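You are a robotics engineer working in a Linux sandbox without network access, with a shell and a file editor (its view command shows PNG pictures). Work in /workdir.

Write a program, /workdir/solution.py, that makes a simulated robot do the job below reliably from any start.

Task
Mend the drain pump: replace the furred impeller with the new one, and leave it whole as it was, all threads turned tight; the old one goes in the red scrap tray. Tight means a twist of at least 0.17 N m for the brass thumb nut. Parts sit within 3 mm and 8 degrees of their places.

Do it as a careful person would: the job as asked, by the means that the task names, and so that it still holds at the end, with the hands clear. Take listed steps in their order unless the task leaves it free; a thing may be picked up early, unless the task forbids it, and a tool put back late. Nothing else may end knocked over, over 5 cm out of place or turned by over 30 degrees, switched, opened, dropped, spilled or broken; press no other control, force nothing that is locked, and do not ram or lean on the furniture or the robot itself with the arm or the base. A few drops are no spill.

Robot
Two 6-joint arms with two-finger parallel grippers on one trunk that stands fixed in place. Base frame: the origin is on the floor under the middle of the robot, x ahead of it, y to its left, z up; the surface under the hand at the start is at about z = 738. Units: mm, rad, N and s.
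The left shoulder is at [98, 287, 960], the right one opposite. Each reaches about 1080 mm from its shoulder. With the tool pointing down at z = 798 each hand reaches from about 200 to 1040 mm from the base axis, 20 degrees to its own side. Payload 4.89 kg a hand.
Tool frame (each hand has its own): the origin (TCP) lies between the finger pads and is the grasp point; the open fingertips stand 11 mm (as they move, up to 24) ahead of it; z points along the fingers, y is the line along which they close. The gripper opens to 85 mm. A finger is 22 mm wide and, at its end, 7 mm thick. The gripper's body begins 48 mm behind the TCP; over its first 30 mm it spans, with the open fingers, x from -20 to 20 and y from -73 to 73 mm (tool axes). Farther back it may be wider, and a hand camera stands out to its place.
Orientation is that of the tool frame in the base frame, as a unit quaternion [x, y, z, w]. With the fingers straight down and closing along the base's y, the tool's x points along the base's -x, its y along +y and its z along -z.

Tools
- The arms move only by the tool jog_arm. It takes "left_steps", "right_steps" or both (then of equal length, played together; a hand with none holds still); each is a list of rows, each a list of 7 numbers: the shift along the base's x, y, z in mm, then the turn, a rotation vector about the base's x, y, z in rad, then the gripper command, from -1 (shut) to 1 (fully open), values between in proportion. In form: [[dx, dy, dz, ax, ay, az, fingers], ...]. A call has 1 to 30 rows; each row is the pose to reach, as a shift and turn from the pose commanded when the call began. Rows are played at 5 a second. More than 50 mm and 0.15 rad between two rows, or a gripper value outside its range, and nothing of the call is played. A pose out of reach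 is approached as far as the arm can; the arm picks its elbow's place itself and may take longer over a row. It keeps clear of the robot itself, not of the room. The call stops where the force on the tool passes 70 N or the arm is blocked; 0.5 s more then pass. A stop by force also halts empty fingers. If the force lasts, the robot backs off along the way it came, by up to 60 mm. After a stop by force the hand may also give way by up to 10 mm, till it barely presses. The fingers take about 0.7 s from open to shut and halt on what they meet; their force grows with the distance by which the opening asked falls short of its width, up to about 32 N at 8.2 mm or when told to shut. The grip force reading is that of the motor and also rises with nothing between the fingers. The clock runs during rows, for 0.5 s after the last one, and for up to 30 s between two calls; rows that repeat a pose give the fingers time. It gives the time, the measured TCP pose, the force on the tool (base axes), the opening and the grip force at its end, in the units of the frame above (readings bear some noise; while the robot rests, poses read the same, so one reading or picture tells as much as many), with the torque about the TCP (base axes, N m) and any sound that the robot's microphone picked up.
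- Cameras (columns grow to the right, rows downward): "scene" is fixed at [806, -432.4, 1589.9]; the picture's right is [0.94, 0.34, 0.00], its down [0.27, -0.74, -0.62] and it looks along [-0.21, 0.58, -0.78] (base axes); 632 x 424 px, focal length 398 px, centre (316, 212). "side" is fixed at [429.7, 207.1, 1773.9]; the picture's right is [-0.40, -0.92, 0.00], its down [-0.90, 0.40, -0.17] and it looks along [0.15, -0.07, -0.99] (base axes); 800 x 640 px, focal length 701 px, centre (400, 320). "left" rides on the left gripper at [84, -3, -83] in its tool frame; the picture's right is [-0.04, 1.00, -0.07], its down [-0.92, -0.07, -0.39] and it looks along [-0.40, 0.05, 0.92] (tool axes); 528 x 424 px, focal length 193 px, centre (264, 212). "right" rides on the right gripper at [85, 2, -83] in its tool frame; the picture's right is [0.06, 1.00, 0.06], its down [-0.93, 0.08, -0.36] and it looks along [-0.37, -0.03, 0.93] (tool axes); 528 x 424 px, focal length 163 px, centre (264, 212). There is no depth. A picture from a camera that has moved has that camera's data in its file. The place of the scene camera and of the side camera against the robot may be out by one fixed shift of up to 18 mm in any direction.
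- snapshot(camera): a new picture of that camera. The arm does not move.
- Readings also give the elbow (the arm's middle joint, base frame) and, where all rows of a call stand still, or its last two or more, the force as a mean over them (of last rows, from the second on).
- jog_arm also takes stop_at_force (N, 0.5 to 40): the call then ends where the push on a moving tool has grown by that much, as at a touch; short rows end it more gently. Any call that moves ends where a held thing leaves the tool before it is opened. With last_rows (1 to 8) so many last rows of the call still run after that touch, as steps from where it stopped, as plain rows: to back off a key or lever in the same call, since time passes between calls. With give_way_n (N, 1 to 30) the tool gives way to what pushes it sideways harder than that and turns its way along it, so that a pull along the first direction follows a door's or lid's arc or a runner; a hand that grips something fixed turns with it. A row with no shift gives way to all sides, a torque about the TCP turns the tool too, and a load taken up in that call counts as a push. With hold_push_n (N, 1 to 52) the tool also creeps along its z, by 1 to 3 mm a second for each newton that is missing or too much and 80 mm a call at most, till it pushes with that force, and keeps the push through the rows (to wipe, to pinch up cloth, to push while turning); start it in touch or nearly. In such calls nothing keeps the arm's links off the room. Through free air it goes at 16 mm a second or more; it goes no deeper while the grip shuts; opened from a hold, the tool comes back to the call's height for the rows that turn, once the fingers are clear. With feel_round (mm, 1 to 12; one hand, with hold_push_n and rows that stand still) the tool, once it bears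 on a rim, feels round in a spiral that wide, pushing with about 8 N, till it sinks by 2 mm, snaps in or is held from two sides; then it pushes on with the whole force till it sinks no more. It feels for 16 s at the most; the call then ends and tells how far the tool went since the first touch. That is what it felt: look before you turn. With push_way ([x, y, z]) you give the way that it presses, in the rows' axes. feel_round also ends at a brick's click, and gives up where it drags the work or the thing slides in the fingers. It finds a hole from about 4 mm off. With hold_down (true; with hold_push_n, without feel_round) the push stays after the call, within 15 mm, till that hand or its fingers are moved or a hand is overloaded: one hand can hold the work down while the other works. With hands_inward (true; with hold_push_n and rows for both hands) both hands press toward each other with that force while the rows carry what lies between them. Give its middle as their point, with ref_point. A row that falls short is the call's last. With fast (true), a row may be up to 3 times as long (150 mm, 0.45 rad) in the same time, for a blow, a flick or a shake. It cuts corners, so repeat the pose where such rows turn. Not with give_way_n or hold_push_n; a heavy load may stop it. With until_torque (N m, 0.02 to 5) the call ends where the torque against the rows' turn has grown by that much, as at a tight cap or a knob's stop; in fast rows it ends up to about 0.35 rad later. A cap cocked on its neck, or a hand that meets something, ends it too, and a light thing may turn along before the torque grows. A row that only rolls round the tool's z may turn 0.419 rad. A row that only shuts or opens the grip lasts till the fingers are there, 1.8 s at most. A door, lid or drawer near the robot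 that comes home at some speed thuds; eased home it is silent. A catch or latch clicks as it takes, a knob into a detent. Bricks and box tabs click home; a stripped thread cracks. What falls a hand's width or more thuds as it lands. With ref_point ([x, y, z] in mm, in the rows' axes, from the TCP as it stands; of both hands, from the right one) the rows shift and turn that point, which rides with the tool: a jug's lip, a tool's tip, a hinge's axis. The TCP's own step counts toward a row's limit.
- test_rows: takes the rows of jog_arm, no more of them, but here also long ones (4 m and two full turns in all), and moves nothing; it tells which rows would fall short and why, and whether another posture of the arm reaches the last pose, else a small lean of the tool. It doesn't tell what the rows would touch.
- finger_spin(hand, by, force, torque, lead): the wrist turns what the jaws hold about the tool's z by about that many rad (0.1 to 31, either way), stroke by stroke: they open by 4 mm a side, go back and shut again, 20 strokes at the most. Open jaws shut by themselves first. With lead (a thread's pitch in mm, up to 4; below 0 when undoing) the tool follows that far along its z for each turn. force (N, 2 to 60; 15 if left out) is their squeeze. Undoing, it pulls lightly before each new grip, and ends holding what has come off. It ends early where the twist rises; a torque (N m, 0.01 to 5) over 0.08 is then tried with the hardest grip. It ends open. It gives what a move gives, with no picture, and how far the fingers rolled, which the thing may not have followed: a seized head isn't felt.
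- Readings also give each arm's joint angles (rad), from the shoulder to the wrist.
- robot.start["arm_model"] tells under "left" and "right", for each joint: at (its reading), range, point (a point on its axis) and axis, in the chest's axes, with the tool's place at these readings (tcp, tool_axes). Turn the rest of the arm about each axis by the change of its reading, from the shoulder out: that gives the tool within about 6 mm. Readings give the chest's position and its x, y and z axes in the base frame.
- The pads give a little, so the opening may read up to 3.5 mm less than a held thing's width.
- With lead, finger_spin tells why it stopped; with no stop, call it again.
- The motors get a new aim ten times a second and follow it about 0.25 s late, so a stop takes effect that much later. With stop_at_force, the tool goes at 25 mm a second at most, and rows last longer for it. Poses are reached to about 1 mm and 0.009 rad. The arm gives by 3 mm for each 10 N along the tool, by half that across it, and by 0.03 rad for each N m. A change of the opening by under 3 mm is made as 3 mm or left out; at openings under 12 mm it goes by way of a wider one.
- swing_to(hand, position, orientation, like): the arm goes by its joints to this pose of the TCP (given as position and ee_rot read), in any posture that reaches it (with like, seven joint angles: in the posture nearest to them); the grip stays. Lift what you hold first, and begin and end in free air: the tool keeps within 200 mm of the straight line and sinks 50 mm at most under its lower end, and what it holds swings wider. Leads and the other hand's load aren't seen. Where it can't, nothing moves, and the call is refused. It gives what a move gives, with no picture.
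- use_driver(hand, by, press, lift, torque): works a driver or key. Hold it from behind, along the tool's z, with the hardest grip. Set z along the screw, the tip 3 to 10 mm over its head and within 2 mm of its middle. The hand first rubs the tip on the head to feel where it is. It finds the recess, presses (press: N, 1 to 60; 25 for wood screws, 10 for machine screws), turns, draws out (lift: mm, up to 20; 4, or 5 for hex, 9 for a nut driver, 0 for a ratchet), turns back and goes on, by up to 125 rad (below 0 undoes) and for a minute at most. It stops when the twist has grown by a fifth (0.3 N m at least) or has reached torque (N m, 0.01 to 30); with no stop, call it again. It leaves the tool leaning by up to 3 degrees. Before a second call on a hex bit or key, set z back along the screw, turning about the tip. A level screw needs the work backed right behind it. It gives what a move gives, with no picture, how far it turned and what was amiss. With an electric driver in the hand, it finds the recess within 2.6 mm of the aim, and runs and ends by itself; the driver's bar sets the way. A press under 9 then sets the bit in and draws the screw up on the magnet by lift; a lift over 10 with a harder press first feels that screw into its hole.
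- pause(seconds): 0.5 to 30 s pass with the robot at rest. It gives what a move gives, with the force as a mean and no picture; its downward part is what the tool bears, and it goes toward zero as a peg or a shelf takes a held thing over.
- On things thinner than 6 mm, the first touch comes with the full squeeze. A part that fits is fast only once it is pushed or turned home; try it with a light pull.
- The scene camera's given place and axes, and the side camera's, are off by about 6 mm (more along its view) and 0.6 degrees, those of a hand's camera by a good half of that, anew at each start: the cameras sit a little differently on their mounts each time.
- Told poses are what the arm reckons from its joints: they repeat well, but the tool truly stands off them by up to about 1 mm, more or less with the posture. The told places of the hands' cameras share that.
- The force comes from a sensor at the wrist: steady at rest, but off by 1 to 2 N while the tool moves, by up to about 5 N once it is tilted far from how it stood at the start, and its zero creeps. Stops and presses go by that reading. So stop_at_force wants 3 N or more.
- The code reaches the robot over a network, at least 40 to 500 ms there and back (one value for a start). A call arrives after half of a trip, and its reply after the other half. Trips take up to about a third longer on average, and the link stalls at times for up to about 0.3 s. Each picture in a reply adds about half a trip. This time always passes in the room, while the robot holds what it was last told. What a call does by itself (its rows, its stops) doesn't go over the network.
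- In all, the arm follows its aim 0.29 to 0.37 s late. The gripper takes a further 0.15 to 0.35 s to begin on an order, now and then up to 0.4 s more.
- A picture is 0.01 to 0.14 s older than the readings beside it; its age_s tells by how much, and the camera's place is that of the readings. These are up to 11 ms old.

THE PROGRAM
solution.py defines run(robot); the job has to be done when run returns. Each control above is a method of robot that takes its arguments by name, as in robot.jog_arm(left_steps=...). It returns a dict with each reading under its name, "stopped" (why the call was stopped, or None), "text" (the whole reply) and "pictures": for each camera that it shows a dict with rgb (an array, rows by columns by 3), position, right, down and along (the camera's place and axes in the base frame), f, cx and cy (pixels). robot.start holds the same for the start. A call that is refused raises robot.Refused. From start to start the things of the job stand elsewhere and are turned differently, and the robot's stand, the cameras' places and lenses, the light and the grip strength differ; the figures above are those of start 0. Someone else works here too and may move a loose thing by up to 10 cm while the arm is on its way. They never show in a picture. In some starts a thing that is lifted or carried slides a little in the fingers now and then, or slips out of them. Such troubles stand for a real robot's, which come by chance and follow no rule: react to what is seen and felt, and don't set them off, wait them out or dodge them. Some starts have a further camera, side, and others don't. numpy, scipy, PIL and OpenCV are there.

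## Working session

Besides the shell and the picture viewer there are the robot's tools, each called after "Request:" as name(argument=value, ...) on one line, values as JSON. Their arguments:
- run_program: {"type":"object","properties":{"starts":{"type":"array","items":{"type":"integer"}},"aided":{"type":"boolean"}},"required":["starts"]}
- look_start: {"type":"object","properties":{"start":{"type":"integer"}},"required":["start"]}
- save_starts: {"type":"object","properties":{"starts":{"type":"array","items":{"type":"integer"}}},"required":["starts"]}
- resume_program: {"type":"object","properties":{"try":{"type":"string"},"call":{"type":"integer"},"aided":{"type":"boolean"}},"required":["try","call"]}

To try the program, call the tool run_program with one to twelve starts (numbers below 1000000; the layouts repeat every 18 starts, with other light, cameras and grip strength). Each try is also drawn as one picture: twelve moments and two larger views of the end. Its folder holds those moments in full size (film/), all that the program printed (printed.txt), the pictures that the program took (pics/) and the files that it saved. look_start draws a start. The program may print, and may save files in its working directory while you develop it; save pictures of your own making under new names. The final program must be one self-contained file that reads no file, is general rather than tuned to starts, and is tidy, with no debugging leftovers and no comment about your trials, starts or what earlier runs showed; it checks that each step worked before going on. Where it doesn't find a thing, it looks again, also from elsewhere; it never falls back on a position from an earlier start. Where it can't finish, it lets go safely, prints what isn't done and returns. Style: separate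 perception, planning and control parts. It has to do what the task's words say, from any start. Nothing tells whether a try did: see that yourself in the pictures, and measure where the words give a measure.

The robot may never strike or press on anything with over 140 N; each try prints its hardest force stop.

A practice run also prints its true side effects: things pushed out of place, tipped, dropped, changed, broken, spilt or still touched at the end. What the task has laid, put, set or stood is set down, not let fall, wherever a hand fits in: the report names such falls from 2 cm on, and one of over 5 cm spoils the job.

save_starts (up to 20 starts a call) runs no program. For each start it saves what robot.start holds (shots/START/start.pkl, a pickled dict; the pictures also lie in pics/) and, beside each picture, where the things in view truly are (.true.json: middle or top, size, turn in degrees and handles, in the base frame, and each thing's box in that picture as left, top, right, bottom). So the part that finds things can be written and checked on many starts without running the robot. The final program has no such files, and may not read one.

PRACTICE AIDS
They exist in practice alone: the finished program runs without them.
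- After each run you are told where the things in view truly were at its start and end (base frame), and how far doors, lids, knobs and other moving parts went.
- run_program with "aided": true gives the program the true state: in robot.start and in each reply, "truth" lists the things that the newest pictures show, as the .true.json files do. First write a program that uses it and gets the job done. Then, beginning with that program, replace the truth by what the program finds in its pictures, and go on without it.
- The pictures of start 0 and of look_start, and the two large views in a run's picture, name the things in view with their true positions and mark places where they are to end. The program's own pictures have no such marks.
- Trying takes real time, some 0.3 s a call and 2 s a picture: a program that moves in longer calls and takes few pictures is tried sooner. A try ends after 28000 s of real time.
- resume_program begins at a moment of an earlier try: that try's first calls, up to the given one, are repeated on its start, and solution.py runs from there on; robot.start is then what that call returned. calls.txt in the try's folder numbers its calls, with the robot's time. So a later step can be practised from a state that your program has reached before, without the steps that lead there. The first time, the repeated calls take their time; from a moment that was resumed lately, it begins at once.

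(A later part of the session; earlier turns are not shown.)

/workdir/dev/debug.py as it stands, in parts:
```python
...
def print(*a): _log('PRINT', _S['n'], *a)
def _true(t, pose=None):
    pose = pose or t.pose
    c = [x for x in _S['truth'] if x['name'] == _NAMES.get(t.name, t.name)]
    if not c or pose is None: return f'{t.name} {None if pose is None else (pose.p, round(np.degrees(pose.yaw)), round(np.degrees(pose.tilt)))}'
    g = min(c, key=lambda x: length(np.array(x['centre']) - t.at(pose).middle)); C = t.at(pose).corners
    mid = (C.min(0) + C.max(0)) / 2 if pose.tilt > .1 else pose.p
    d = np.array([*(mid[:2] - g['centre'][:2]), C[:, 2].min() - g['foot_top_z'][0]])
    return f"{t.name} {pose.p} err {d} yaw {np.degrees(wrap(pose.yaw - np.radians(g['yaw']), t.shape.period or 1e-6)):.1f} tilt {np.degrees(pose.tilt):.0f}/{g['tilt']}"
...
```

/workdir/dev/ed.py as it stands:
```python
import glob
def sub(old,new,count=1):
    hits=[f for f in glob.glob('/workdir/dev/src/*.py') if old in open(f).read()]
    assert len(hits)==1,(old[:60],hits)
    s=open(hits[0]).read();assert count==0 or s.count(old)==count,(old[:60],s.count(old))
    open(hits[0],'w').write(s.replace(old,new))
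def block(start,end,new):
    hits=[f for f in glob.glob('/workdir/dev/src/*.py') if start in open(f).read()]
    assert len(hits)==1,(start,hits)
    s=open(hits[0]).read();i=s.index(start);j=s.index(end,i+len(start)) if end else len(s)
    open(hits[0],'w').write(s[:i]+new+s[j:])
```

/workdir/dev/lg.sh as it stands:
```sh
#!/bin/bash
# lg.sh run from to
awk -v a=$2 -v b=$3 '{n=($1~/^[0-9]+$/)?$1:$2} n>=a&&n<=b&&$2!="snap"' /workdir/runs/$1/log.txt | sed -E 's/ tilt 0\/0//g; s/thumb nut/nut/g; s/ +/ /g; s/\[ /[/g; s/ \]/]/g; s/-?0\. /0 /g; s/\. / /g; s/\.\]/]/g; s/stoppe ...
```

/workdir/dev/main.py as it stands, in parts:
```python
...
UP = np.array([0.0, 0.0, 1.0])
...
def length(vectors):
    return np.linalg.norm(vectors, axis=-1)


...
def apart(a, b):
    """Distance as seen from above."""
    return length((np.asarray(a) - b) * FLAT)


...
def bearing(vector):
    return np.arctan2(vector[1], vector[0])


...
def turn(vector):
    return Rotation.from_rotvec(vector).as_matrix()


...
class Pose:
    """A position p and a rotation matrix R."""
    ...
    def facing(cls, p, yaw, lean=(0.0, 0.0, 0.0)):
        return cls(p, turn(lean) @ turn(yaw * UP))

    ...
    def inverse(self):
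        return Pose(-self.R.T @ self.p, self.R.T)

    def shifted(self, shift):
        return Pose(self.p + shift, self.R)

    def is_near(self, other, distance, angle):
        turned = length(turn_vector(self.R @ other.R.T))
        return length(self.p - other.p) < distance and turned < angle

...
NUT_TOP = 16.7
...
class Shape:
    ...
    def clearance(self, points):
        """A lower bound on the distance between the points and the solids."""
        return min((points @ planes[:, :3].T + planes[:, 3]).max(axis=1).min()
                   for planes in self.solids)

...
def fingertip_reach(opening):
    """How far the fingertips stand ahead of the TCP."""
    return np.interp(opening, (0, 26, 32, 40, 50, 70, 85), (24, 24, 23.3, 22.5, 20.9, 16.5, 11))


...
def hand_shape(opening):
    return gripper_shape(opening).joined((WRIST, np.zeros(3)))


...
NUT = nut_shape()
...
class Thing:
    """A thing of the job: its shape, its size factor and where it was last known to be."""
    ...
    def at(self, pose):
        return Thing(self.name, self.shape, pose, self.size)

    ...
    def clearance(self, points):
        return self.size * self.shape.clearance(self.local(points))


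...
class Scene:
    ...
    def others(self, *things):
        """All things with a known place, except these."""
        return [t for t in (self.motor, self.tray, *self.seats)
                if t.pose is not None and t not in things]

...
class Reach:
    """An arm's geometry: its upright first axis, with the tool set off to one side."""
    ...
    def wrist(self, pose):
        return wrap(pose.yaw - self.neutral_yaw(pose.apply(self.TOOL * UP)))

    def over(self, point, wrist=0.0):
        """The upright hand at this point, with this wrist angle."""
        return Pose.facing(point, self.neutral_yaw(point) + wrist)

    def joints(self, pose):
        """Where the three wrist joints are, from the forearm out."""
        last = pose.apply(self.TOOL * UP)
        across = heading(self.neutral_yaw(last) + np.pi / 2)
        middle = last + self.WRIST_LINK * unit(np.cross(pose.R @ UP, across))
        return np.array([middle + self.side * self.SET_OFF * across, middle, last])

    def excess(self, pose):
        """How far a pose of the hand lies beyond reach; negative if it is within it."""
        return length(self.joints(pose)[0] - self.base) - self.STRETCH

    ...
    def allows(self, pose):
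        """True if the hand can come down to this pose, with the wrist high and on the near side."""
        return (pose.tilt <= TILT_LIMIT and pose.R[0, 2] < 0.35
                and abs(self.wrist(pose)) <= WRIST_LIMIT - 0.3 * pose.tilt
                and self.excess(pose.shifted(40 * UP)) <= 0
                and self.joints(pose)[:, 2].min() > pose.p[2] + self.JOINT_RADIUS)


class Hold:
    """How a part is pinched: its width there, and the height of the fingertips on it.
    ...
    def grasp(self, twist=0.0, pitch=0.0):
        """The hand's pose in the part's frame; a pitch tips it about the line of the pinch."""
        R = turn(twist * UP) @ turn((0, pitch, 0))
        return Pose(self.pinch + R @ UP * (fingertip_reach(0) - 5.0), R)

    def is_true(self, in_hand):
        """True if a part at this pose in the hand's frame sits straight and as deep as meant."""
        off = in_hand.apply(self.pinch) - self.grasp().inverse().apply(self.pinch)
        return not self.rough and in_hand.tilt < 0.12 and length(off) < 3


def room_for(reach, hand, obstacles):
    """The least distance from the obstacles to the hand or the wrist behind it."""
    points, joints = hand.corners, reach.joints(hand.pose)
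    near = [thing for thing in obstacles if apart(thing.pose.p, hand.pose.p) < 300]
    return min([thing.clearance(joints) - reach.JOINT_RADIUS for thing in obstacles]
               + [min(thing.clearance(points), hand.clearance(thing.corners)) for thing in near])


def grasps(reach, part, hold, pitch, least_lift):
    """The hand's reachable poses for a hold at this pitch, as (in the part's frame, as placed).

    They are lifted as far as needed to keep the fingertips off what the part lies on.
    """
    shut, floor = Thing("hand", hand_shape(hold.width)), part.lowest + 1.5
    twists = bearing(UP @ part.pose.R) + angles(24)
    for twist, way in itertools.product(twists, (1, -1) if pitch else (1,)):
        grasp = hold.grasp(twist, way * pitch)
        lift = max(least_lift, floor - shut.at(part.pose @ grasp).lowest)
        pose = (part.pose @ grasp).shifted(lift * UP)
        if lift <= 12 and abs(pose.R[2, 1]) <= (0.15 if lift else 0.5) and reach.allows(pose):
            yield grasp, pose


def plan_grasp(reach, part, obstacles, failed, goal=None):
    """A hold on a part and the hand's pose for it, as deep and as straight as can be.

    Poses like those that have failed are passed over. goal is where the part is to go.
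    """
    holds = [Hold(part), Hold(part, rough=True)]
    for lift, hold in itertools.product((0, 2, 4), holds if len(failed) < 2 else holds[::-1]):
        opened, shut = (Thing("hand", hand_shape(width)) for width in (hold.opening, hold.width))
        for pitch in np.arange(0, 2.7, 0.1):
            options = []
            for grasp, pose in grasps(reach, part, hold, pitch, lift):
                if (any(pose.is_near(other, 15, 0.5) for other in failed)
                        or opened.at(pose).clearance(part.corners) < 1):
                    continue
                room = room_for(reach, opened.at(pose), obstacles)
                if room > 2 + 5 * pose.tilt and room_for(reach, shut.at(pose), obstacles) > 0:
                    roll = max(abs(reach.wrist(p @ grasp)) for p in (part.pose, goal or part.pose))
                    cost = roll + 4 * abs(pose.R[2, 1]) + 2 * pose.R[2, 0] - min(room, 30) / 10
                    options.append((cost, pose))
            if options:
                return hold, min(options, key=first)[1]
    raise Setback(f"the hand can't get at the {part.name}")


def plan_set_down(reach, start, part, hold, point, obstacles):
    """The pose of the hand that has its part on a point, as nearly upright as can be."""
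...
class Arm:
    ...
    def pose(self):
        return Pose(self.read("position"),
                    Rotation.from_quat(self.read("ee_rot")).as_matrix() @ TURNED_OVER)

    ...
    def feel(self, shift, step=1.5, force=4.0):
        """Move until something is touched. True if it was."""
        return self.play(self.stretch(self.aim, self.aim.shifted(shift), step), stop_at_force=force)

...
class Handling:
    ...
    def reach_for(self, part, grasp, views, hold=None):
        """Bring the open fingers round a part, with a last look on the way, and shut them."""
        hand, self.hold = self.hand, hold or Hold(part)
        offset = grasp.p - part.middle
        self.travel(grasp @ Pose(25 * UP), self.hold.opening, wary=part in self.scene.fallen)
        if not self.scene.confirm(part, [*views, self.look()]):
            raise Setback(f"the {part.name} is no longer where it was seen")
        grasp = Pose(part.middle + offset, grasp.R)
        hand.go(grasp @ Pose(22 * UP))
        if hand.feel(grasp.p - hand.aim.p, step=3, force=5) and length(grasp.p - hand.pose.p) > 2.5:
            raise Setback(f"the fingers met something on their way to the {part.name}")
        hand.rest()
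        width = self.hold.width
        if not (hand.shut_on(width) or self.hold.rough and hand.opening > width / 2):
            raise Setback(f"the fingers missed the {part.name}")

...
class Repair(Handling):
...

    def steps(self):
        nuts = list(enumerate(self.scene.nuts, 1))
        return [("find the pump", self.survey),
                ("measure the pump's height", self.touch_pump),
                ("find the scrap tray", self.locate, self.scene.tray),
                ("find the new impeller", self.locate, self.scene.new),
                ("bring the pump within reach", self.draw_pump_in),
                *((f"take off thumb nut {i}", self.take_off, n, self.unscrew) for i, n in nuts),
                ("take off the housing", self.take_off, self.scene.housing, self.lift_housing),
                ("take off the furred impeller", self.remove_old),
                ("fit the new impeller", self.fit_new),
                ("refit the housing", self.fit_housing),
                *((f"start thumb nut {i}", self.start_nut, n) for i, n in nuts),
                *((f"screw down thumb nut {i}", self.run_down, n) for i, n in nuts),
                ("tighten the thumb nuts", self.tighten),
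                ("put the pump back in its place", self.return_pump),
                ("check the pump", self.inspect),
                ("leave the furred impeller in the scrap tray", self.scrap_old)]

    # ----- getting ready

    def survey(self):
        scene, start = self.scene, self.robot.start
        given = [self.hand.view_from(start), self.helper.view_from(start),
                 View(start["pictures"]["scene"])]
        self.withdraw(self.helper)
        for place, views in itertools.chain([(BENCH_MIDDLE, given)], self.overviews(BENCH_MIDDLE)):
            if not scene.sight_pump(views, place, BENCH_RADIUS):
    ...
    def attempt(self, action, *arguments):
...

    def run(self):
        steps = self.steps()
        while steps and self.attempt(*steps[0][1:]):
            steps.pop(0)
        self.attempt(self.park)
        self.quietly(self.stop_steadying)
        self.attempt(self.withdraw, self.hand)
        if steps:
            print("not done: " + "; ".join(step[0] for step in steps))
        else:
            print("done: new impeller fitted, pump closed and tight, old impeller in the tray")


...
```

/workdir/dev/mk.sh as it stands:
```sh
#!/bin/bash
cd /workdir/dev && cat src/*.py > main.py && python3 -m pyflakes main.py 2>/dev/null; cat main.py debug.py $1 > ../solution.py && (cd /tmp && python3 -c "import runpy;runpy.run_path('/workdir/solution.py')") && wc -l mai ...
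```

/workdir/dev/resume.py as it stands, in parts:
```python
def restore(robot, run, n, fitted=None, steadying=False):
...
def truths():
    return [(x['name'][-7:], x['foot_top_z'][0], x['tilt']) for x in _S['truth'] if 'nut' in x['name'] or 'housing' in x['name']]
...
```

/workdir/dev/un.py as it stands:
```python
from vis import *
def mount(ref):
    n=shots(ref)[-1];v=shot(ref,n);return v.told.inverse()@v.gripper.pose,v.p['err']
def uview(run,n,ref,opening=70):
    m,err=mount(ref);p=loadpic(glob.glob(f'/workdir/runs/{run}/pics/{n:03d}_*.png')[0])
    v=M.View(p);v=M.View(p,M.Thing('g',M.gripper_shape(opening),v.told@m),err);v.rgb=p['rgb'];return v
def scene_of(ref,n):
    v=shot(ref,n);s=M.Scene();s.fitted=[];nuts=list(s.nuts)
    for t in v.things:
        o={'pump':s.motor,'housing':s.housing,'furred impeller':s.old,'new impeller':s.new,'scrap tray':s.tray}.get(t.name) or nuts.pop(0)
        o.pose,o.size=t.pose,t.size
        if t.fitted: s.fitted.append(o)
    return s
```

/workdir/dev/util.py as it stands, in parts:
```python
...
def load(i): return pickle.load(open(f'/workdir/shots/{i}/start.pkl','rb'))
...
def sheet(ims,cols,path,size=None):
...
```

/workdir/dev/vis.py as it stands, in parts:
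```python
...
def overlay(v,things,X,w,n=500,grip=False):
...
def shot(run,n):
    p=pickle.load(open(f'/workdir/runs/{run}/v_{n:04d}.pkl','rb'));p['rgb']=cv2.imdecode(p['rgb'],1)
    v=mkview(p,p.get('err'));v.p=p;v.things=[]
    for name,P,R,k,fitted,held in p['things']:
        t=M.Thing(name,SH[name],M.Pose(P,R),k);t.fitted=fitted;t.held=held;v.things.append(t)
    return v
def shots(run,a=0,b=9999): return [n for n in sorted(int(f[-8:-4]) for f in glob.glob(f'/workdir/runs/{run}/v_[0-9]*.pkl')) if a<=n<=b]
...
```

Request:
resume_program(try="025_start162224", call=368, aided=true)

```text
start 162224: the program ran to its end; ended at 4163 s after 1279 calls; force stops 0; side effects: none; picture: runs/029_start162224/film.png
truly, at the start (base frame, mm): pump motor middle [751.0, 113.0, 803.0], turned -104.0 degrees; pump housing middle [751.0, 113.0, 842.0], turned -104.0 degrees; new impeller middle [751.0, -26.0, 759.0], turned -17.0 degrees; brass thumb nut middle [798.0, 101.0, 857.0], turned -111.0 degrees; brass thumb nut middle [738.0, 159.0, 857.0], turned -65.0 degrees; brass thumb nut middle [717.0, 78.0, 856.0], turned 180.0 degrees; furred impeller middle [751.0, 113.0, 831.0], turned -104.0 degrees; drain scrap top [795.0, -160.0, 751.0], turned -3.0 degrees; red scrap tray middle [795.0, -160.0, 760.0], turned -3.0 degrees; yellow t-shirt middle [768.0, -438.0, 767.0], its own corners (two of the hem, then the upper outer ends) [[691.0, -459.0, 737.0], [760.0, -436.0, 737.0], [836.0, -524.0, 736.0], [698.0, -375.0, 736.0]], the middle of its top edge [854.0, -442.0, 740.0], 21% lying open; drain pump work board middle [760.0, 159.0, 741.0], turned -76.0 degrees
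truly, at the end (base frame, mm): pump motor middle [752.0, 114.0, 803.0], turned -104.0 degrees; pump housing middle [753.0, 114.0, 842.0], turned -104.0 degrees; brass thumb nut middle [963.0, 60.0, 746.0], turned 33.0 degrees; brass thumb nut middle [864.0, 173.0, 756.0], turned 163.0 degrees; brass thumb nut middle [594.0, -130.0, 746.0], turned -117.0 degrees; furred impeller middle [790.0, -153.0, 763.0], turned 39.0 degrees; drain scrap top [795.0, -159.0, 751.0], turned -3.0 degrees; drain pump work board middle [760.0, 159.0, 741.0], turned -76.0 degrees; drain pump leaflet middle [1024.0, 294.0, 868.0], turned -77.0 degrees; red scrap tray middle [795.0, -159.0, 760.0], turned -3.0 degrees
 something on their way to the thumb nut
452 setback: the hand can't get at the thumb nut
467 setback: the hand can't get at the thumb nut
482 setback: the hand can't get at the thumb nut
497 setback: the hand can't get at the thumb nut
512 setback: the hand can't get at the thumb nut
527 setback: the hand can't get at the thumb nut
529 thumb nut aside False 141 thumb nut [968.4  53.1 745.7] err [-0.7  1.5  3.3] yaw 0.0 tilt 90/90
603 setback: the thumb nut slipped out of the fingers
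621 setback: the thumb nut is no longer where it was seen
716 setback: the thumb nut slipped out of the fingers
777 setback: the thumb nut slipped out of the fingers
858 thumb nut aside True 276 thumb nut [687.3 347.4 746.2] err [ 0.3  0.4 -0.8] yaw -0.0 tilt 0/0
890 thumb nut aside True 12 thumb nut [627.  170.9 746. ] err [-0.  -0.1 -1. ] yaw -0.0 tilt 0/0
921 setback: the hand can't get at the thumb nut
935 setback: the hand can't get at the thumb nut
949 setback: the hand can't get at the thumb nut
963 setback: the hand can't get at the thumb nut
977 setback: the hand can't get at the thumb nut
991 setback: the hand can't get at the thumb nut
1005 setback: the hand can't get at the thumb nut
1019 setback: the hand can't get at the thumb nut
1021 thumb nut aside False 112 thumb nut [793.6 126.2 816.3] err [0.6 0.2 0.3] yaw 0.0 tilt 0/0
1097 setback: the thumb nut slipped out of the fingers
1144 thumb nut aside True 104 thumb nut [716.3 304.  746.3] err [ 0.3 -0.  -0.7] yaw -0.0 tilt 0/0
1193 setback: the thumb nut slipped out of the fingers
1226 setback: the thumb nut slipped out of the fingers
1275 thumb nut aside True 111 thumb nut [722.1 304.3 746.5] err [ 0.1  0.3 -0.5] yaw 0.0 tilt 0/0
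1342 thumb nut aside True 47 thumb nut [722.5 304.7 746.4] err [ 0.5  0.7 -0.6] yaw 0.0 tilt 0/0
1407 thumb nut aside True 45 thumb nut [718.8 292.6 746.4] err [-0.2  0.6 -0.6] yaw -0.0 tilt 0/0
1515 thumb nut aside True 88 thumb nut [719.4 293.  746.3] err [ 0.4 -0.  -0.7] yaw -0.0 tilt 0/0
1547 setback: the hand can't get at the thumb nut
1561 setback: the hand can't get at the thumb nut
1575 setback: the hand can't get at the thumb nut
1589 setback: the hand can't get at the thumb nut
1603 setback: the hand can't get at the thumb nut
1617 setback: the hand can't get at the thumb nut
1631 setback: the hand can't get at the thumb nut
1645 setback: the hand can't get at the thumb nut
1647 thumb nut aside False 112 thumb nut [864.8 173.1 763.5] err [ 0.5  0.3 -1.2] yaw -0.0 tilt 178/180
```

```bash
cd /workdir/dev && ./lg.sh 029_start162224 405 452 170 | grep -v snap | tail -32; cat > t5.py <<'EOF'
from vis import *
r='029_start162224';ims=[]
for a,b,X,w in [(440,452,(968,53,746),70),(905,921,(793.6,126.2,824),50),(1532,1547,(864,173,756),110)]:
    for n in shots(r,a,b)[-4:]: ims.append(overlay(shot(r,n),[],X,w,330))
sheet(ims,4,'a.png')
EOF
python3 t5.py
```

```text
 416 t895 l 8 [6.5 -10 -18.5 0 0 0 -0.2] stop_at_force=5 -> [951.8 78 772.3] w2.35 F [-0.6 -1.6 1.2] T 0.13 o 32.7 g 0.0 H2 STOP 7 the force on the tool changed by as muc
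PRINT 416 setback: the fingers met something on their way to the nut
 417 t897 l 1 [0 0 0 0 0 0 -0] -> [951.6 78.2 772.7] w2.35 F [-1.2 -1.6 1.5] T 0.09 o 40.8 g 0.0 H2
 418 t898 l 4 [-7.3 11.4 21 0 0 0 -0] -> [943.9 89.3 793.2] w2.33 F [-0.2 -0.9 0] T 0.06 o 40.8 g 0.2 H1
 419 t901 l 7 [0 0 130.3 0 0 0 -0] -> [943.8 89.3 922.9] w2.33 F [-0.8 -0.9 -0.1] T 0.08 o 40.8 g 0.0 H1
 420 t905 l 15 [-59.6 -3.2 -17.2 0.6 -0.1 -1.3 0.6] -> [883.9 86.2 906.4] w0.99 F [-0.2 -0.8 -0.3] T 0.01 o 69.9 g 0.1 H1
 422 t907 l 6 [0 0 0 0 0 -2 0.6] -> [884.4 86.2 905.6] w-1.00 F [-0.5 -1.1 -0.2] T 0.02 o 69.9 g 0.2 H1
SEE 423 find 11.3s True 0.57 nut [968.2 53.1 745.8] err [-0.7 1.5 3.3] yaw 0.0 tilt 91/90
 424 t922 l 10 [13.6 1.4 -70 0 0 -1.2 0.6] -> [897.5 87.6 836] w-2.21 F [-0.3 -0.7 -0.1] T 0.0 o 69.9 g 0.0 H1
 426 t924 l 5 [0 0 0 0 0 1.5 0.6] -> [897.5 87.6 836.2] w-0.75 F [-0.2 -0.8 -0.1] T 0.01 o 69.9 g 0.0 H1
 428 t926 l 5 [0 0 0 0 0 1.5 0.6] -> [898 88.1 835.9] w0.75 F [-0.1 -0.6 -0.1] T -0.02 o 69.9 g 0.0 H1
 430 t929 l 5 [0 0 0 0 0 1.5 0.6] -> [897.9 88 835.9] w2.19 F [-0.4 -0.9 0.1] T 0.01 o 69.9 g 0.0 H1
SEE 431 find 6.6s True 0.64 nut [968.2 53.1 745.7] err [-0.9 1.4 3.3] yaw -0.0 tilt 90/90
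 432 t938 l 5 [-16.7 6.6 87.2 0 0 0 0.6] -> [880.9 94 923.4] w2.19 F [0 -0.6 -0.2] T 0.0 o 69.9 g 0.1 H1
 433 t944 l 24 [66.2 -9.8 0 0.4 -0.7 -2.8 -0.2] -> [947.6 84.4 923.5] w-0.80 F [-1.2 -0.9 0.3] T 0.12 o 32.7 g 0.0 H1
 434 t950 l 29 [0 0 -140 0 0 0 -0.2] stop_at_force=6 -> [947.9 84.6 783.9] w-0.79 F [-0.9 -1.1 0.5] T 0.11 o 32.7 g 0.1 H1
SEE 435 confirm 0.0s True 0.71 nut [968.2 53.2 746.1] err [-0.9 1.5 3.7] yaw -0.0 tilt 90/90
 436 t952 l 2 [0.8 -1.3 -2.1 0 0 0 -0.2] -> [947.8 83.1 781] w-0.79 F [-1 -1 0.8] T 0.09 o 32.7 g 0.1 H1
 437 t954 l 8 [6.5 -10 -18.5 0 0 0 -0.2] stop_at_force=5 -> [951.8 77.8 772.3] w-0.79 F [-0.7 -1.1 0.5] T 0.12 o 32.7 g 0.0 H1 STOP 7 the force on the tool changed by as 
PRINT 437 setback: the fingers met something on their way to the nut
 438 t956 l 1 [0 0 0 0 0 0 -0] -> [951.7 77.9 772.3] w-0.79 F [-1 -0.8 0.3] T 0.1 o 40.8 g 0.0 H1
 439 t957 l 4 [-7.4 11.3 21 0 0 0 -0] -> [944.5 89.1 793] w-0.80 F [-0.3 -0.8 0.4] T 0.05 o 40.8 g 0.0 H1
 440 t960 l 7 [0 0 130.4 0 0 0 -0] -> [943.9 89 922.9] w-0.80 F [-0.8 -0.9 -0.2] T 0.08 o 40.8 g 0.0 H1
 441 t962 l 8 [-59.5 -2.8 -17.2 0.5 0.3 -0.2 0.6] -> [884.4 86.7 906.6] w-1.00 F [-0.6 -0.3 0.2] T 0.0 o 69.9 g 0.1 H1
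 443 t965 l 6 [0 0 0 0 0 2 0.6] -> [884.6 86.5 906.4] w1.00 F [-0.3 -0.7 -0.2] T -0.01 o 69.9 g 0.1 H1
SEE 444 find 11.3s True 0.57 nut [968.1 53.1 746.1] err [-0.9 1.5 3.4] yaw 0.0 tilt 91/90
 445 t980 l 14 [13.2 1 -70 0 0 1.2 0.6] -> [897.5 87.6 836.2] w2.20 F [-0.7 -1 -0.4] T 0.01 o 69.9 g 0.1 H1
 447 t983 l 5 [0 0 0 0 0 -1.4 0.6] -> [897.6 87.6 836.5] w0.75 F [-0.2 -1 -0.1] T 0.0 o 69.9 g 0.0 H2
 449 t985 l 5 [0 0 0 0 0 -1.5 0.6] -> [897.5 87.5 836.4] w-0.75 F [-0.4 -0.9 -0.2] T -0.01 o 69.9 g 0.1 H1
 451 t987 l 5 [0 0 0 0 0 -1.4 0.6] -> [897.8 87.9 836.2] w-2.20 F [-0.2 -0.9 -0.4] T -0.01 o 69.9 g 0.0 H2
SEE 452 find 6.5s True 0.64 nut [968 52.8 745.8] err [-0.9 1.2 3.4] yaw 0.0 tilt 90/90
PRINT 452 setback: the hand can't get at the nut
```

View /workdir/dev/a.png

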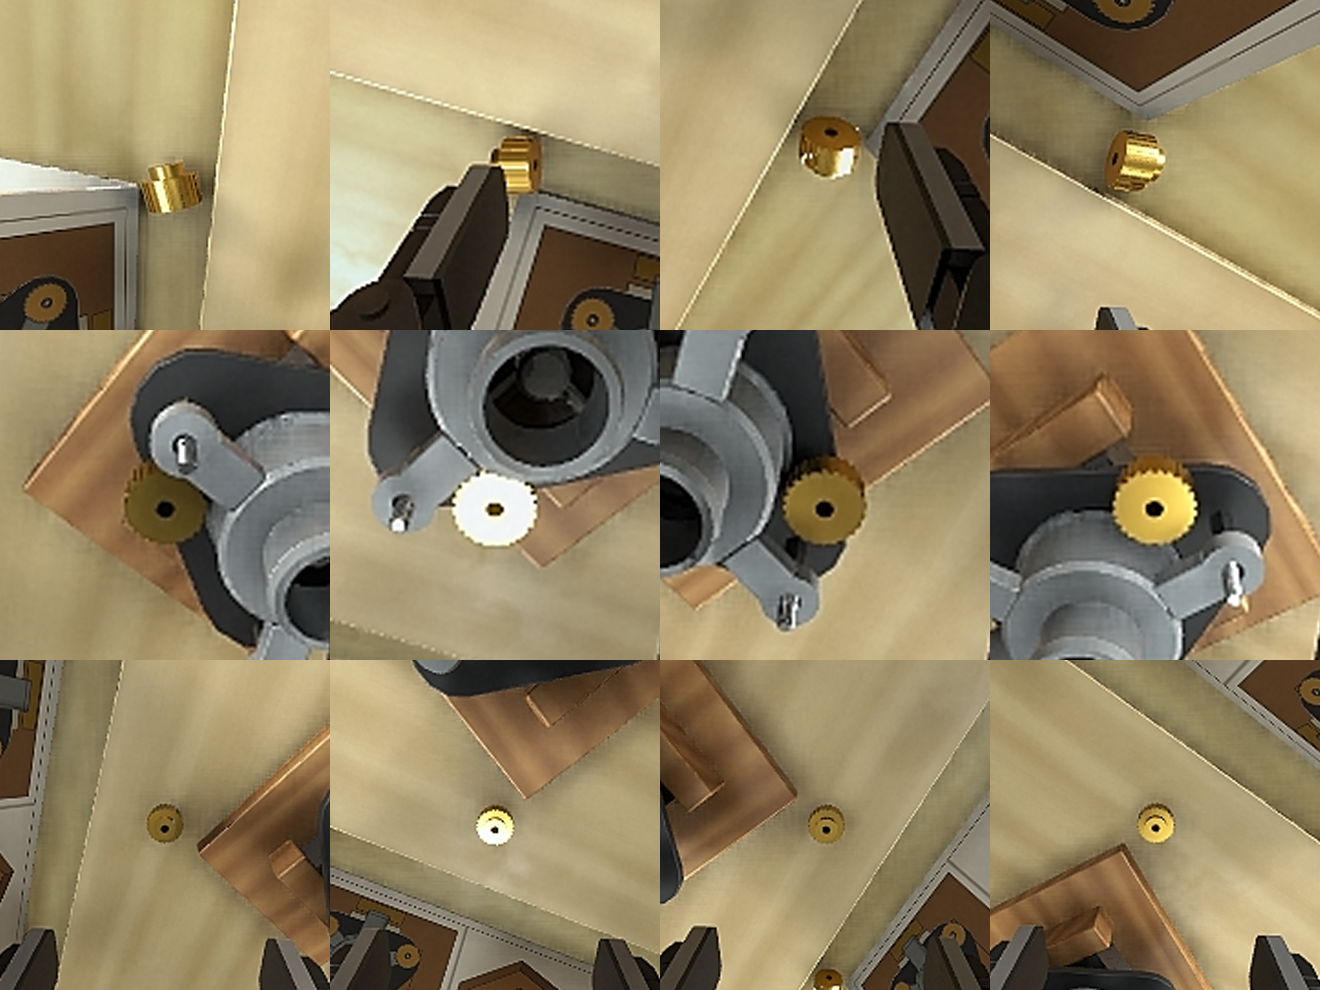

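```bash
cd /workdir/runs && grep -h -o -E 'the [a-z ]+ (slipped out|has slid)' 0*/log.txt 024*/printed.txt | sort | uniq -c; grep -h -B2 'slipped out' 02[2359]*/log.txt | grep -v -E '^--|PRINT|snap|SEE' | sed -E 's/ F \[.*\] T [^ ]+//' | cut -c1-150 | grep -E 'o (-?[0-6])\.' | head -40
```

```text
      1 the furred impeller slipped out
      2 the housing slipped out
      1 the new impeller has slid
      9 the thumb nut has slid
     29 the thumb nut slipped out
  390 t743 l 14 [  74.2 -148.1    0.     0.     0.     2.6   -1. ] -> [661.1 453.3 932.3] w2.79 o 0.0 g 54.8 H15 heard: thud stopped in row 8 (left ha
  111 t237 l 18 [-73.7 213.4 -95.4  -0.   -0.   -1.4  -1. ] -> [794.  299.2 882.1] w1.13 o 0.0 g 64.7 H16 heard: thud stopped in row 16 (left hand): t
  292 t643 l 8 [   4.3 -213.6    0.     0.     0.     0.8   -1. ] -> [773.7 -98.5 927.5] w-1.00 o 0.0 g 55.8 H0 heard: thud stopped in row 8 (left han
  475 t1032 l 11 [ -22.  -104.1    0.     0.     0.     1.8   -1. ] -> [780.4 245.6 924.1] w2.80 o 0.0 g 59.0 H16 heard: thud stopped in row 7 (left h
  151 t341 l 7 [  0.   0. -33.   0.   0.   0.  -1.] stop_at_force=4 -> [625.3 346.3 801.7] w1.61 o 0.0 g 32.5 H25 stopped in row 7 (left hand): the he
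  409 t891 l 6 [  0.    0.  118.9   0.    0.    0.   -1. ] -> [396.3 291.5 905.9] w-0.08 o 0.0 g 27.3 H-0 stopped in row 4 (left hand): the held thing
  414 t816 l 4 [ 0.  0. 25.  0.  0.  0. -1.] -> [841.7 308.5 809.8] w-0.04 o 0.0 g 51.0 H24 stopped in row 4 (left hand): the held thing left the tool
  416 t791 l 15 [  72.5 -178.7    0.     0.     0.     2.3   -1. ] -> [620.3 499.6 914.2] w2.35 o 0.0 g 68.7 H25 heard: thud stopped in row 6 (left ha
  400 t805 l 15 [ 125.3 -141.3    0.     0.     0.     2.6   -1. ] -> [620.1 114.5 925.2] w2.42 o 0.0 g 47.4 H25 heard: thud stopped in row 7 (left ha
  603 t1362 l 4 [ 0.  0. 25.  0.  0.  0. -1.] -> [750.5 168.5 909.6] w0.65 o 0.0 g 40.5 H1 heard: thud stopped in row 4 (left hand): the held thing le
  716 t1660 l 6 [ 0.  0.  0.  0.  0.  2. -1.] -> [722.3 303.6 916.4] w1.00 o 0.0 g 41.3 H1 heard: thud stopped in row 6 (left hand): the held thing le
  777 t1808 l 6 [ 0.  0.  0.  0.  0.  2. -1.] -> [722.1 303.8 915.7] w1.00 o 0.0 g 40.7 H1 heard: thud stopped in row 6 (left hand): the held thing le
  1097 t2702 l 6 [ 0.  0.  0. -0. -0. -2. -1.] -> [722.2 303.8 917.8] w-1.00 o 0.0 g 37.0 H1 heard: thud stopped in row 6 (left hand): the held thing 
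  1193 t2926 l 12 [ -11.8   16.1 -123.3   -0.6   -0.4    0.    -1. ] -> [709.7 319.8 815.9] w-1.14 o 0.0 g 40.9 H1 heard: thud stopped in row 12 (left
  1226 t3008 l 7 [  0.   0. -33.  -0.   0.  -0.  -1.] stop_at_force=4 -> [706.8 307.2 785. ] w-1.02 o 0.0 g 41.3 H1 stopped in row 7 (left hand): the 
```

```bash
cd /workdir/dev && cat > e4.py <<'EOF'
from ed import *
sub('''np.arange(0, 2.7, 0.1)''','''np.arange(0, np.pi, 0.1)''')
sub('''pose.is_near(other, 15, 0.5)''','''pose.is_near(other, 15, 0.25)''')
sub('''        if hand.feel(grasp.p - hand.aim.p, step=3, force=5) and length(grasp.p - hand.pose.p) > 2.5:
''','''        met = hand.feel(grasp.p - hand.aim.p, step=3, force=5)
        if met and length(grasp.p - hand.pose.p) > (10 if self.hold.rough else 2.5):
''')
block('    def steps(self):','    # ----- getting ready','''    def opening_steps(self, nuts):
        housing = self.scene.housing
        return [*((f"take off {self.label(n)}", self.take_off, n, self.unscrew) for n in nuts),
                ("take off the housing", self.take_off, housing, self.lift_housing)]

    def closing_steps(self, nuts):
        return [("refit the housing", self.fit_housing),
                *((f"start {self.label(n)}", self.start_nut, n) for n in nuts)]

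    def steps(self):
        nuts = self.scene.nuts
        return [("find the pump", self.survey),
                ("measure the pump's height", self.touch_pump),
                ("find the scrap tray", self.locate, self.scene.tray),
                ("find the new impeller", self.locate, self.scene.new),
                ("bring the pump within reach", self.draw_pump_in),
                *self.opening_steps(nuts),
                ("take off the furred impeller", self.remove_old),
                ("fit the new impeller", self.fit_new),
                *self.closing_steps(nuts),
                *((f"screw down {self.label(n)}", self.run_down, n) for n in nuts),
                ("tighten the thumb nuts", self.tighten),
                ("put the pump back in its place", self.return_pump),
                ("check the pump", self.inspect),
                ("leave the furred impeller in the scrap tray", self.scrap_old)]

    def detour(self):
        """Steps that open the pump again, if a nut has fallen beside or into the housing."""
        scene = self.scene
        started = [nut for nut in scene.nuts if nut in scene.fitted]
        for nut in scene.fallen.intersection(scene.nuts) if scene.housing in scene.fitted else ():
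            if not scene.held and apart(nut.middle, scene.motor.pose.p) < 100:
                return [*self.opening_steps(started),
                        (f"pick up {self.label(nut)}", self.put_aside, nut),
                        *self.closing_steps(started)]
        return []

    def label(self, nut):
        return f"{nut.name} {self.scene.nuts.index(nut) + 1}"

''')
sub('''        steps = self.steps()
        while steps and self.attempt(*steps[0][1:]):
            steps.pop(0)
''','''        steps = self.work_through(self.steps())
        if self.detour():
            steps = self.work_through(self.detour() + steps)
''')
sub('''    def run(self):
''','''    def work_through(self, steps):
        """Take the steps in order. Gives those that are left when one of them keeps failing."""
        return list(itertools.dropwhile(lambda step: self.attempt(*step[1:]), steps))

    def run(self):
''')
EOF
python3 e4.py; head -2 ../runs/029_start162224/calls.txt; tail -1 ../runs/029_start162224/calls.txt; cat > x7.py <<'EOF'
@guarded
def run(robot):
    job = restore(robot, '029_start162224', 923); sc = job.scene
    sc.fallen |= {sc.nuts[0], sc.nuts[2]}
    print('start', job.attempt(job.start_nut, sc.nuts[1]))
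    print([s[0] for s in job.detour()])
    print('left', job.work_through(job.detour()), truths())
    print('edge', job.attempt(job.put_aside, sc.nuts[0]))
EOF
./mk.sh "resume.py x7.py"
```

```text
1 4.2 s jog_arm
2 16.5 s jog_arm
1647 4163.0 s jog_arm
2042 main.py
```

Request:
resume_program(try="029_start162224", call=923, aided=true)

```text
start 162224: the program ran to its end; ended at 3258 s after 468 calls; force stops 0; side effects: none; picture: runs/030_start162224/film.png
truly, at the start (base frame, mm): pump motor middle [751.0, 113.0, 803.0], turned -104.0 degrees; pump housing middle [751.0, 113.0, 842.0], turned -104.0 degrees; new impeller middle [751.0, -26.0, 759.0], turned -17.0 degrees; brass thumb nut middle [798.0, 101.0, 857.0], turned -111.0 degrees; brass thumb nut middle [738.0, 159.0, 857.0], turned -65.0 degrees; brass thumb nut middle [717.0, 78.0, 856.0], turned 180.0 degrees; furred impeller middle [751.0, 113.0, 831.0], turned -104.0 degrees; drain scrap top [795.0, -160.0, 751.0], turned -3.0 degrees; red scrap tray middle [795.0, -160.0, 760.0], turned -3.0 degrees; yellow t-shirt middle [768.0, -438.0, 767.0], its own corners (two of the hem, then the upper outer ends) [[691.0, -459.0, 737.0], [760.0, -436.0, 737.0], [836.0, -524.0, 736.0], [698.0, -375.0, 736.0]], the middle of its top edge [854.0, -442.0, 740.0], 21% lying open; drain pump work board middle [760.0, 159.0, 741.0], turned -76.0 degrees
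truly, at the end (base frame, mm): pump motor middle [751.0, 117.0, 803.0], turned -102.0 degrees; pump housing middle [752.0, 117.0, 842.0], turned -102.0 degrees; brass thumb nut middle [963.0, 60.0, 746.0], turned 33.0 degrees; brass thumb nut middle [603.0, 325.0, 756.0], turned -23.0 degrees; brass thumb nut middle [736.0, 163.0, 859.0], turned 32.0 degrees; furred impeller middle [791.0, -153.0, 763.0], turned 39.0 degrees; drain scrap top [796.0, -159.0, 751.0], turned -3.0 degrees; drain pump work board middle [761.0, 160.0, 741.0], turned -76.0 degrees; drain pump leaflet middle [1024.0, 294.0, 868.0], turned -77.0 degrees; red scrap tray middle [796.0, -159.0, 760.0], turned -3.0 degrees
949 setback: the fingers missed the thumb nut
1034 start True
1034 ['take off thumb nut 2', 'take off the housing', 'pick up thumb nut 3', 'refit the housing', 'start thumb nut 2']
1201 setback: the thumb nut slipped out of the fingers
1256 left [] [('housing', 816.0, 0), ('umb nut', 731.0, 90), ('umb nut', 747.0, 0), ('umb nut', 881.0, 1)]
1278 setback: the fingers met something on their way to the thumb nut
1299 setback: the fingers met something on their way to the thumb nut
1314 setback: the hand can't get at the thumb nut
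1329 setback: the hand can't get at the thumb nut
1344 setback: the hand can't get at the thumb nut
1359 setback: the hand can't get at the thumb nut
1374 setback: the hand can't get at the thumb nut
1389 setback: the hand can't get at the thumb nut
1391 edge False
```

```bash
cd /workdir/dev && ./lg.sh 030_start162224 940 958 150 | grep -v snap; cat > e5.py <<'EOF'
from ed import *
sub('''    def is_true(self, in_hand):''','''    def grasps(self, up, pitch):
        """The grasps at this pitch, for a part in whose frame this direction points up."""
        return [self.grasp(bearing(up) + twist, way * pitch)
                for twist in angles(24) for way in ((1, -1) if pitch else (1,))]

    def is_true(self, in_hand):''')
sub('''def room_for(reach''','''class EndHold(Hold):
    """A lying nut is pinched by its two ends where it has rolled against an edge."""

    def __init__(self, nut):
        super().__init__(nut, rough=True)
        self.width = NUT_TOP * nut.size
        self.opening, self.pinch = self.width + 11, self.width / 2 * UP

    def grasps(self, up, pitch):
        return [Pose.facing(self.pinch, bearing(up) + way * pitch)
                @ Pose.facing((fingertip_reach(0) - 3, -4 * way, 0), roll, (0, np.pi / 2, 0))
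                for way in (1, -1) for roll in (np.pi / 2, -np.pi / 2)]


def room_for(reach''')
block('def grasps(reach, part','def plan_grasp(','''def reachable(reach, part, hold, pitch, least_lift):
    """The reachable grasps of a hold at this pitch, each with the hand's pose for it.

    The hand is lifted as far as needed to keep the fingertips off what the part lies on.
    """
    shut, floor = Thing("hand", hand_shape(hold.width)), part.lowest + 1.5
    for grasp in hold.grasps(UP @ part.pose.R, pitch):
        lift = max(least_lift, floor - shut.at(part.pose @ grasp).lowest)
        pose = (part.pose @ grasp).shifted(lift * UP)
        if lift <= 12 and abs(pose.R[2, 1]) <= (0.15 if lift else 0.5) and reach.allows(pose):
            yield grasp, pose


''')
sub('in grasps(reach, part, hold, pitch, lift)','in reachable(reach, part, hold, pitch, lift)')
sub('''    holds = [Hold(part), Hold(part, rough=True)]
''','''    holds = [Hold(part), Hold(part, rough=True)] + ([EndHold(part)] if part.shape is NUT else [])
''')
EOF
python3 e5.py; cat > x8.py <<'EOF'
@guarded
def run(robot):
    job = restore(robot, '029_start162224', 1549); sc = job.scene
    sc.fallen |= set(sc.nuts)
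    for i in (1, 0, 2): print('aside', i, job.attempt(job.put_aside, sc.nuts[i]), _true(sc.nuts[i]))
EOF
./mk.sh "resume.py x8.py"; cat > t6.py <<'EOF'
from un import *
s=scene_of('029_start162224',shots('029_start162224',1549)[0])
st=load(8);reach=M.Reach(st['chest position']+np.array(st['arm_model']['left']['point'][0])@np.array(st['chest axes']))
for nut in s.nuts[:2]:
  f=[]
  for k in range(5):
    try: hold,g=M.plan_grasp(reach,nut,s.others(nut),f)
    except M.Setback as e: print(e);break
    f.append(g);ih=g.inverse()@nut.pose;start=reach.over(np.array([720,300,930.]))
    goal=M.plan_set_down(reach,start,nut.at(start@ih),hold,np.array([700,320,s.floor]),s.others(nut))
    print(nut.middle,type(hold).__name__,hold.rough,round(g.tilt,2),g.p,'| set',round(goal.tilt,2),round(np.degrees((goal@ih).tilt)),round(nut.at(goal@ih).lowest-s.floor,1))
nut=s.nuts[0];nut.pose=s.motor.pose@M.Pose([-79*s.motor.size-12,0,11.5],M.turn([np.pi/2,0,0]))
hold,g=M.plan_grasp(reach,nut,s.others(nut),[]);print('at base',type(hold).__name__,g.tilt)
EOF
python3 t6.py
```

```text
 940 t2189 r 7 [0 0 24.4 0 0 0 -1] -> [675.9 51.9 797] w-1.72 F [1.6 0.3 -0.8] T 0.08 o 0.0 g 37.7 H-1
 941 t2191 r 4 [-54.6 -42 57.9 0 0 0 -1] -> [621.3 9.6 854.5] w-1.74 F [1.7 0.6 -0.7] T 0.06 o 0.0 g 36.9 H-0
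 942 t2197 r 28 [-201.4 -559.8 235.1 0.9 0.9 -2.7 -1] -> [420 -549.6 1089.4] w-0.01 F [1.2 0.7 1] T 0.01 o 0.0 g 36.7 H-1
 943 t2199 l 2 [0 0 7.5 0 0 0 0.6] -> [627.6 170.9 913.5] w1.00 F [0.1 -0.5 -0.3] T -0.02 o 69.9 g 0.0 H1
 944 t2203 l 13 [31.7 -31.3 -112.6 -0.1 0.2 -0.9 -0.2] -> [659.1 139.4 801] w0.15 F [-0.1 -0.3 -0.5] T -0.03 o 32.7 g 0.1 H1
SEE 945 confirm 0.0s True 0.40 nut [642.9 139.4 744.8] err [-0.3 -1.1 0.2] yaw -0.0 tilt 20/90
 946 t2205 l 2 [-1 -0.3 -3.4 0 0 0 -0.2] -> [657.8 139.6 798.1] w0.15 F [0.1 -0.7 -0.4] T -0.04 o 32.7 g 0.2 H1
 947 t2207 l 8 [-5.4 0.4 -21.3 0 0 0 -0.2] stop_at_force=5 -> [652.4 139.6 777] w0.15 F [0.3 -0.8 -0.1] T -0.05 o 32.7 g 0.1 H1
 948 t2209 l 2 [0 0 0 0 0 0 -0.2] -> [652.4 139.7 777.2] w0.15 F [0 -1.1 -0.2] T -0.06 o 32.7 g 0.0 H1
 949 t2210 l 1 [0 0 0 0 0 0 -1] -> [652.4 139.6 777.2] w0.15 F [0.1 -0.8 0] T -0.04 o 17.7 g 51.3 H1
PRINT 949 setback: the fingers missed the nut
 950 t2212 l 1 [0 0 0 0 0 0 -0.2] -> [652.4 139.6 777.3] w0.15 F [0.4 -0.8 -0.3] T -0.04 o 32.7 g 0.0 H1
 951 t2214 l 4 [6.1 -0.4 24.2 0 0 0 -0.2] -> [658.7 139.3 801.5] w0.15 F [0 -0.8 -0.6] T -0.06 o 32.7 g 0.0 H1
 952 t2216 l 6 [0 0 113.1 0 0 0 -0.2] -> [658.5 139.2 914.4] w0.15 F [0.4 -0.8 -0.8] T -0.06 o 32.7 g 0.0 H1
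 953 t2219 l 10 [-15.6 0.2 -7.5 0.1 -0.2 0.8 0.6] -> [643.1 139.4 907] w0.99 F [0.1 -0.7 -0.2] T -0.03 o 69.9 g 0.2 H0
 955 t2221 l 6 [0 0 0 0 0 -2 0.6] -> [643.1 139.5 907] w-1.00 F [0.1 -0.9 -0.5] T -0.01 o 69.9 g 0.1 H0
SEE 956 find 11.3s True 0.74 nut [738.6 160.5 850.7] err [-0.4 0.5 -0.3] yaw 0.0
 957 t2236 l 8 [95.7 21.1 0 0 0 -1.1 0.6] -> [738.5 160.7 907] w-2.20 F [0.4 -1.1 -0.4] T 0.0 o 69.9 g 0.1 H1
2059 main.py
[962.27  62.4  745.66] Hold False 0.57 [955.1   73.33 762.19] | set 0.73 16 -0.0
[962.27  62.4  745.66] Hold False 0.57 [955.1   73.33 762.19] | set 1.0 0 0.0
the hand can't get at the thumb nut
[864.74 173.19 752.53] Hold False 0.42 [870.43 178.61 774.12] | set 0.73 113 -0.0
[864.74 173.19 752.53] Hold False 0.42 [870.43 178.61 774.12] | set 1.04 95 0.0
[864.74 173.19 752.53] Hold True 0.36 [858.95 169.96 774.12] | set 0.73 119 0.0
[864.74 173.19 752.53] Hold True 0.23 [869.08 172.89 773.75] | set 0.73 124 0.0
[864.74 173.19 752.53] Hold True 0.23 [868.9  171.72 773.83] | set 0.73 124 0.0
at base EndHold 2.220446049250314e-16
```

```bash
cd /workdir/dev && grep -E 'SEE.*find|STEP|PRINT' ../runs/030_start162224/log.txt | cut -c1-125 | head -32; cat >> t6.py <<'EOF'
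s=scene_of('029_start162224',shots('029_start162224',1549)[0]);nut=s.nuts[0];h=M.EndHold(nut)
for pitch in (0.3,0.5,0.7,0.9):
  for g in h.grasps(M.UP@nut.pose.R,pitch):
    p=nut.pose@g
    if p.R[0,2]<0: print(pitch,round(reach.excess(p.shifted(40*M.UP))),round(reach.wrist(p),2),round(M.Thing('',M.hand_shape(17),p).lowest-nut.lowest,1),reach.allows(p))
EOF
python3 t6.py | tail -8
```

```text
STEP 923 t0 start_nut
SEE 939 find 1.2s True 0.56 thumb nut [643.1 140.6 745.2] err [-0.1 -0.7  0.7] yaw 0.0 tilt 20/90
PRINT 949 setback: the fingers missed the thumb nut
SEE 956 find 11.3s True 0.74 thumb nut [738.6 160.5 850.7] err [-0.4  0.5 -0.3] yaw 0.0 tilt 0/0
SEE 964 find 15.3s True 0.78 thumb nut [739.1 160.4 850.7] err [ 0.1  0.4 -0.3] yaw -0.0 tilt 0/0
SEE 988 find 10.4s True 0.88 thumb nut [722.1 303.3 746. ] err [ 0.1  0.3 -1. ] yaw -0.0 tilt 0/0
SEE 996 find 6.6s True 0.81 thumb nut [722.  303.1 746.3] err [ 0.   0.1 -0.7] yaw -0.0 tilt 0/0
SEE 1013 find 0.4s True 0.87 thumb nut [722.2 303.2 745.9] err [ 0.2  0.2 -1.1] yaw 0.0 tilt 0/0
PRINT 1034 start True
PRINT 1034 ['take off thumb nut 2', 'take off the housing', 'pick up thumb nut 3', 'refit the housing', 'start thumb nut 2']
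STEP 1034 t2396 take_off
SEE 1064 find 0.4s True 0.87 thumb nut [709.2 305.9 746.4] err [ 0.2 -0.1 -0.6] yaw 0.0 tilt 0/0
STEP 1064 t2452 take_off
SEE 1091 find 5.2s True 0.81 housing [778.9 385.6 745.6] err [-0.1  0.6 -1.4] yaw -0.0 tilt 0/0
STEP 1091 t2498 put_aside
SEE 1095 find 11.4s True 0.61 thumb nut [646.6 148.6 757.4] err [ 0.  -0.2  4.1] yaw -0.0 tilt 90/90
SEE 1106 find 22.0s True 0.58 thumb nut [646.3 149.  756.9] err [-0.3  0.2  3.5] yaw 0.0 tilt 90/90
SEE 1131 find 9.7s True 0.87 thumb nut [602.6 325.  745.9] err [ 0.6 -0.  -1.1] yaw -0.0 tilt 0/0
SEE 1139 find 6.7s True 0.79 thumb nut [602.5 325.  746.4] err [ 0.5 -0.  -0.6] yaw -0.0 tilt 0/0
STEP 1139 t2632 fit_housing
SEE 1148 find 5.7s True 0.83 housing [778.8 385.6 745.1] err [-0.2  0.6 -1.9] yaw -0.1 tilt 0/0
STEP 1175 t2712 start_nut
SEE 1192 find 0.4s True 0.88 thumb nut [709.4 306.  746.1] err [ 0.4  0.  -0.9] yaw 0.0 tilt 0/0
PRINT 1201 setback: the thumb nut slipped out of the fingers
SEE 1210 find 11.5s True 0.88 thumb nut [709.1 305.6 745.5] err [ 0.1  0.6 -1.5] yaw 0.0 tilt 0/0
SEE 1218 find 6.7s True 0.80 thumb nut [709.1 305.6 746.3] err [ 0.1  0.6 -0.7] yaw -0.0 tilt 0/0
SEE 1235 find 0.3s True 0.87 thumb nut [709.2 305.7 746. ] err [ 0.2  0.7 -1. ] yaw 0.0 tilt 0/0
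PRINT 1256 left [] [('housing', 816.0, 0), ('umb nut', 731.0, 90), ('umb nut', 747.0, 0), ('umb nut', 881.0, 1)]
STEP 1256 t2878 put_aside
SEE 1260 find 11.9s True 0.59 thumb nut [968.2  53.2 746.3] err [-0.7  1.6  3.7] yaw -0.0 tilt 91/90
SEE 1271 find 6.5s True 0.62 thumb nut [968.2  53.  745.5] err [-0.8  1.3  3.1] yaw 0.0 tilt 90/90
PRINT 1278 setback: the fingers met something on their way to the thumb nut
0.3 23 0.88 6.3 False
0.3 23 -2.26 6.3 False
0.5 0 0.92 5.1 False
0.5 0 -2.22 5.1 False
0.7 -16 0.96 4.2 True
0.7 -16 -2.18 4.2 True
0.9 -22 1.0 -5.1 True
0.9 -22 -2.14 3.6 True
```

```bash
cd /workdir/dev && cat >> t6.py <<'EOF'
print('--')
for g in h.grasps(M.UP@nut.pose.R,0.6):
    p=nut.pose@g;o=M.Thing('',M.hand_shape(h.opening),p)
    if p.R[0,2]<0: print(reach.allows(p),o.clearance(nut.corners),[(t.name,round(M.room_for(reach,o,[t]),1)) for t in s.others(nut)],reach.joints(p)[:,2]-p.p[2])
EOF
python3 t6.py | sed -n '/^--/,$p'
```

```text
--
True 5.500004950025524 [('pump', np.float64(6.5)), ('scrap tray', np.float64(55.0)), ('housing', np.float64(-2.5)), ('furred impeller', np.float64(83.8)), ('new impeller', np.float64(23.8)), ('thumb nut', np.float64(75.6)), ('thumb nut', np.float64(32.0))] [162.5  162.5  199.73]
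True 5.500004950025524 [('pump', np.float64(6.5)), ('scrap tray', np.float64(82.9)), ('housing', np.float64(-2.5)), ('furred impeller', np.float64(99.8)), ('new impeller', np.float64(23.8)), ('thumb nut', np.float64(75.6)), ('thumb nut', np.float64(32.0))] [162.5  162.5  199.73]
```

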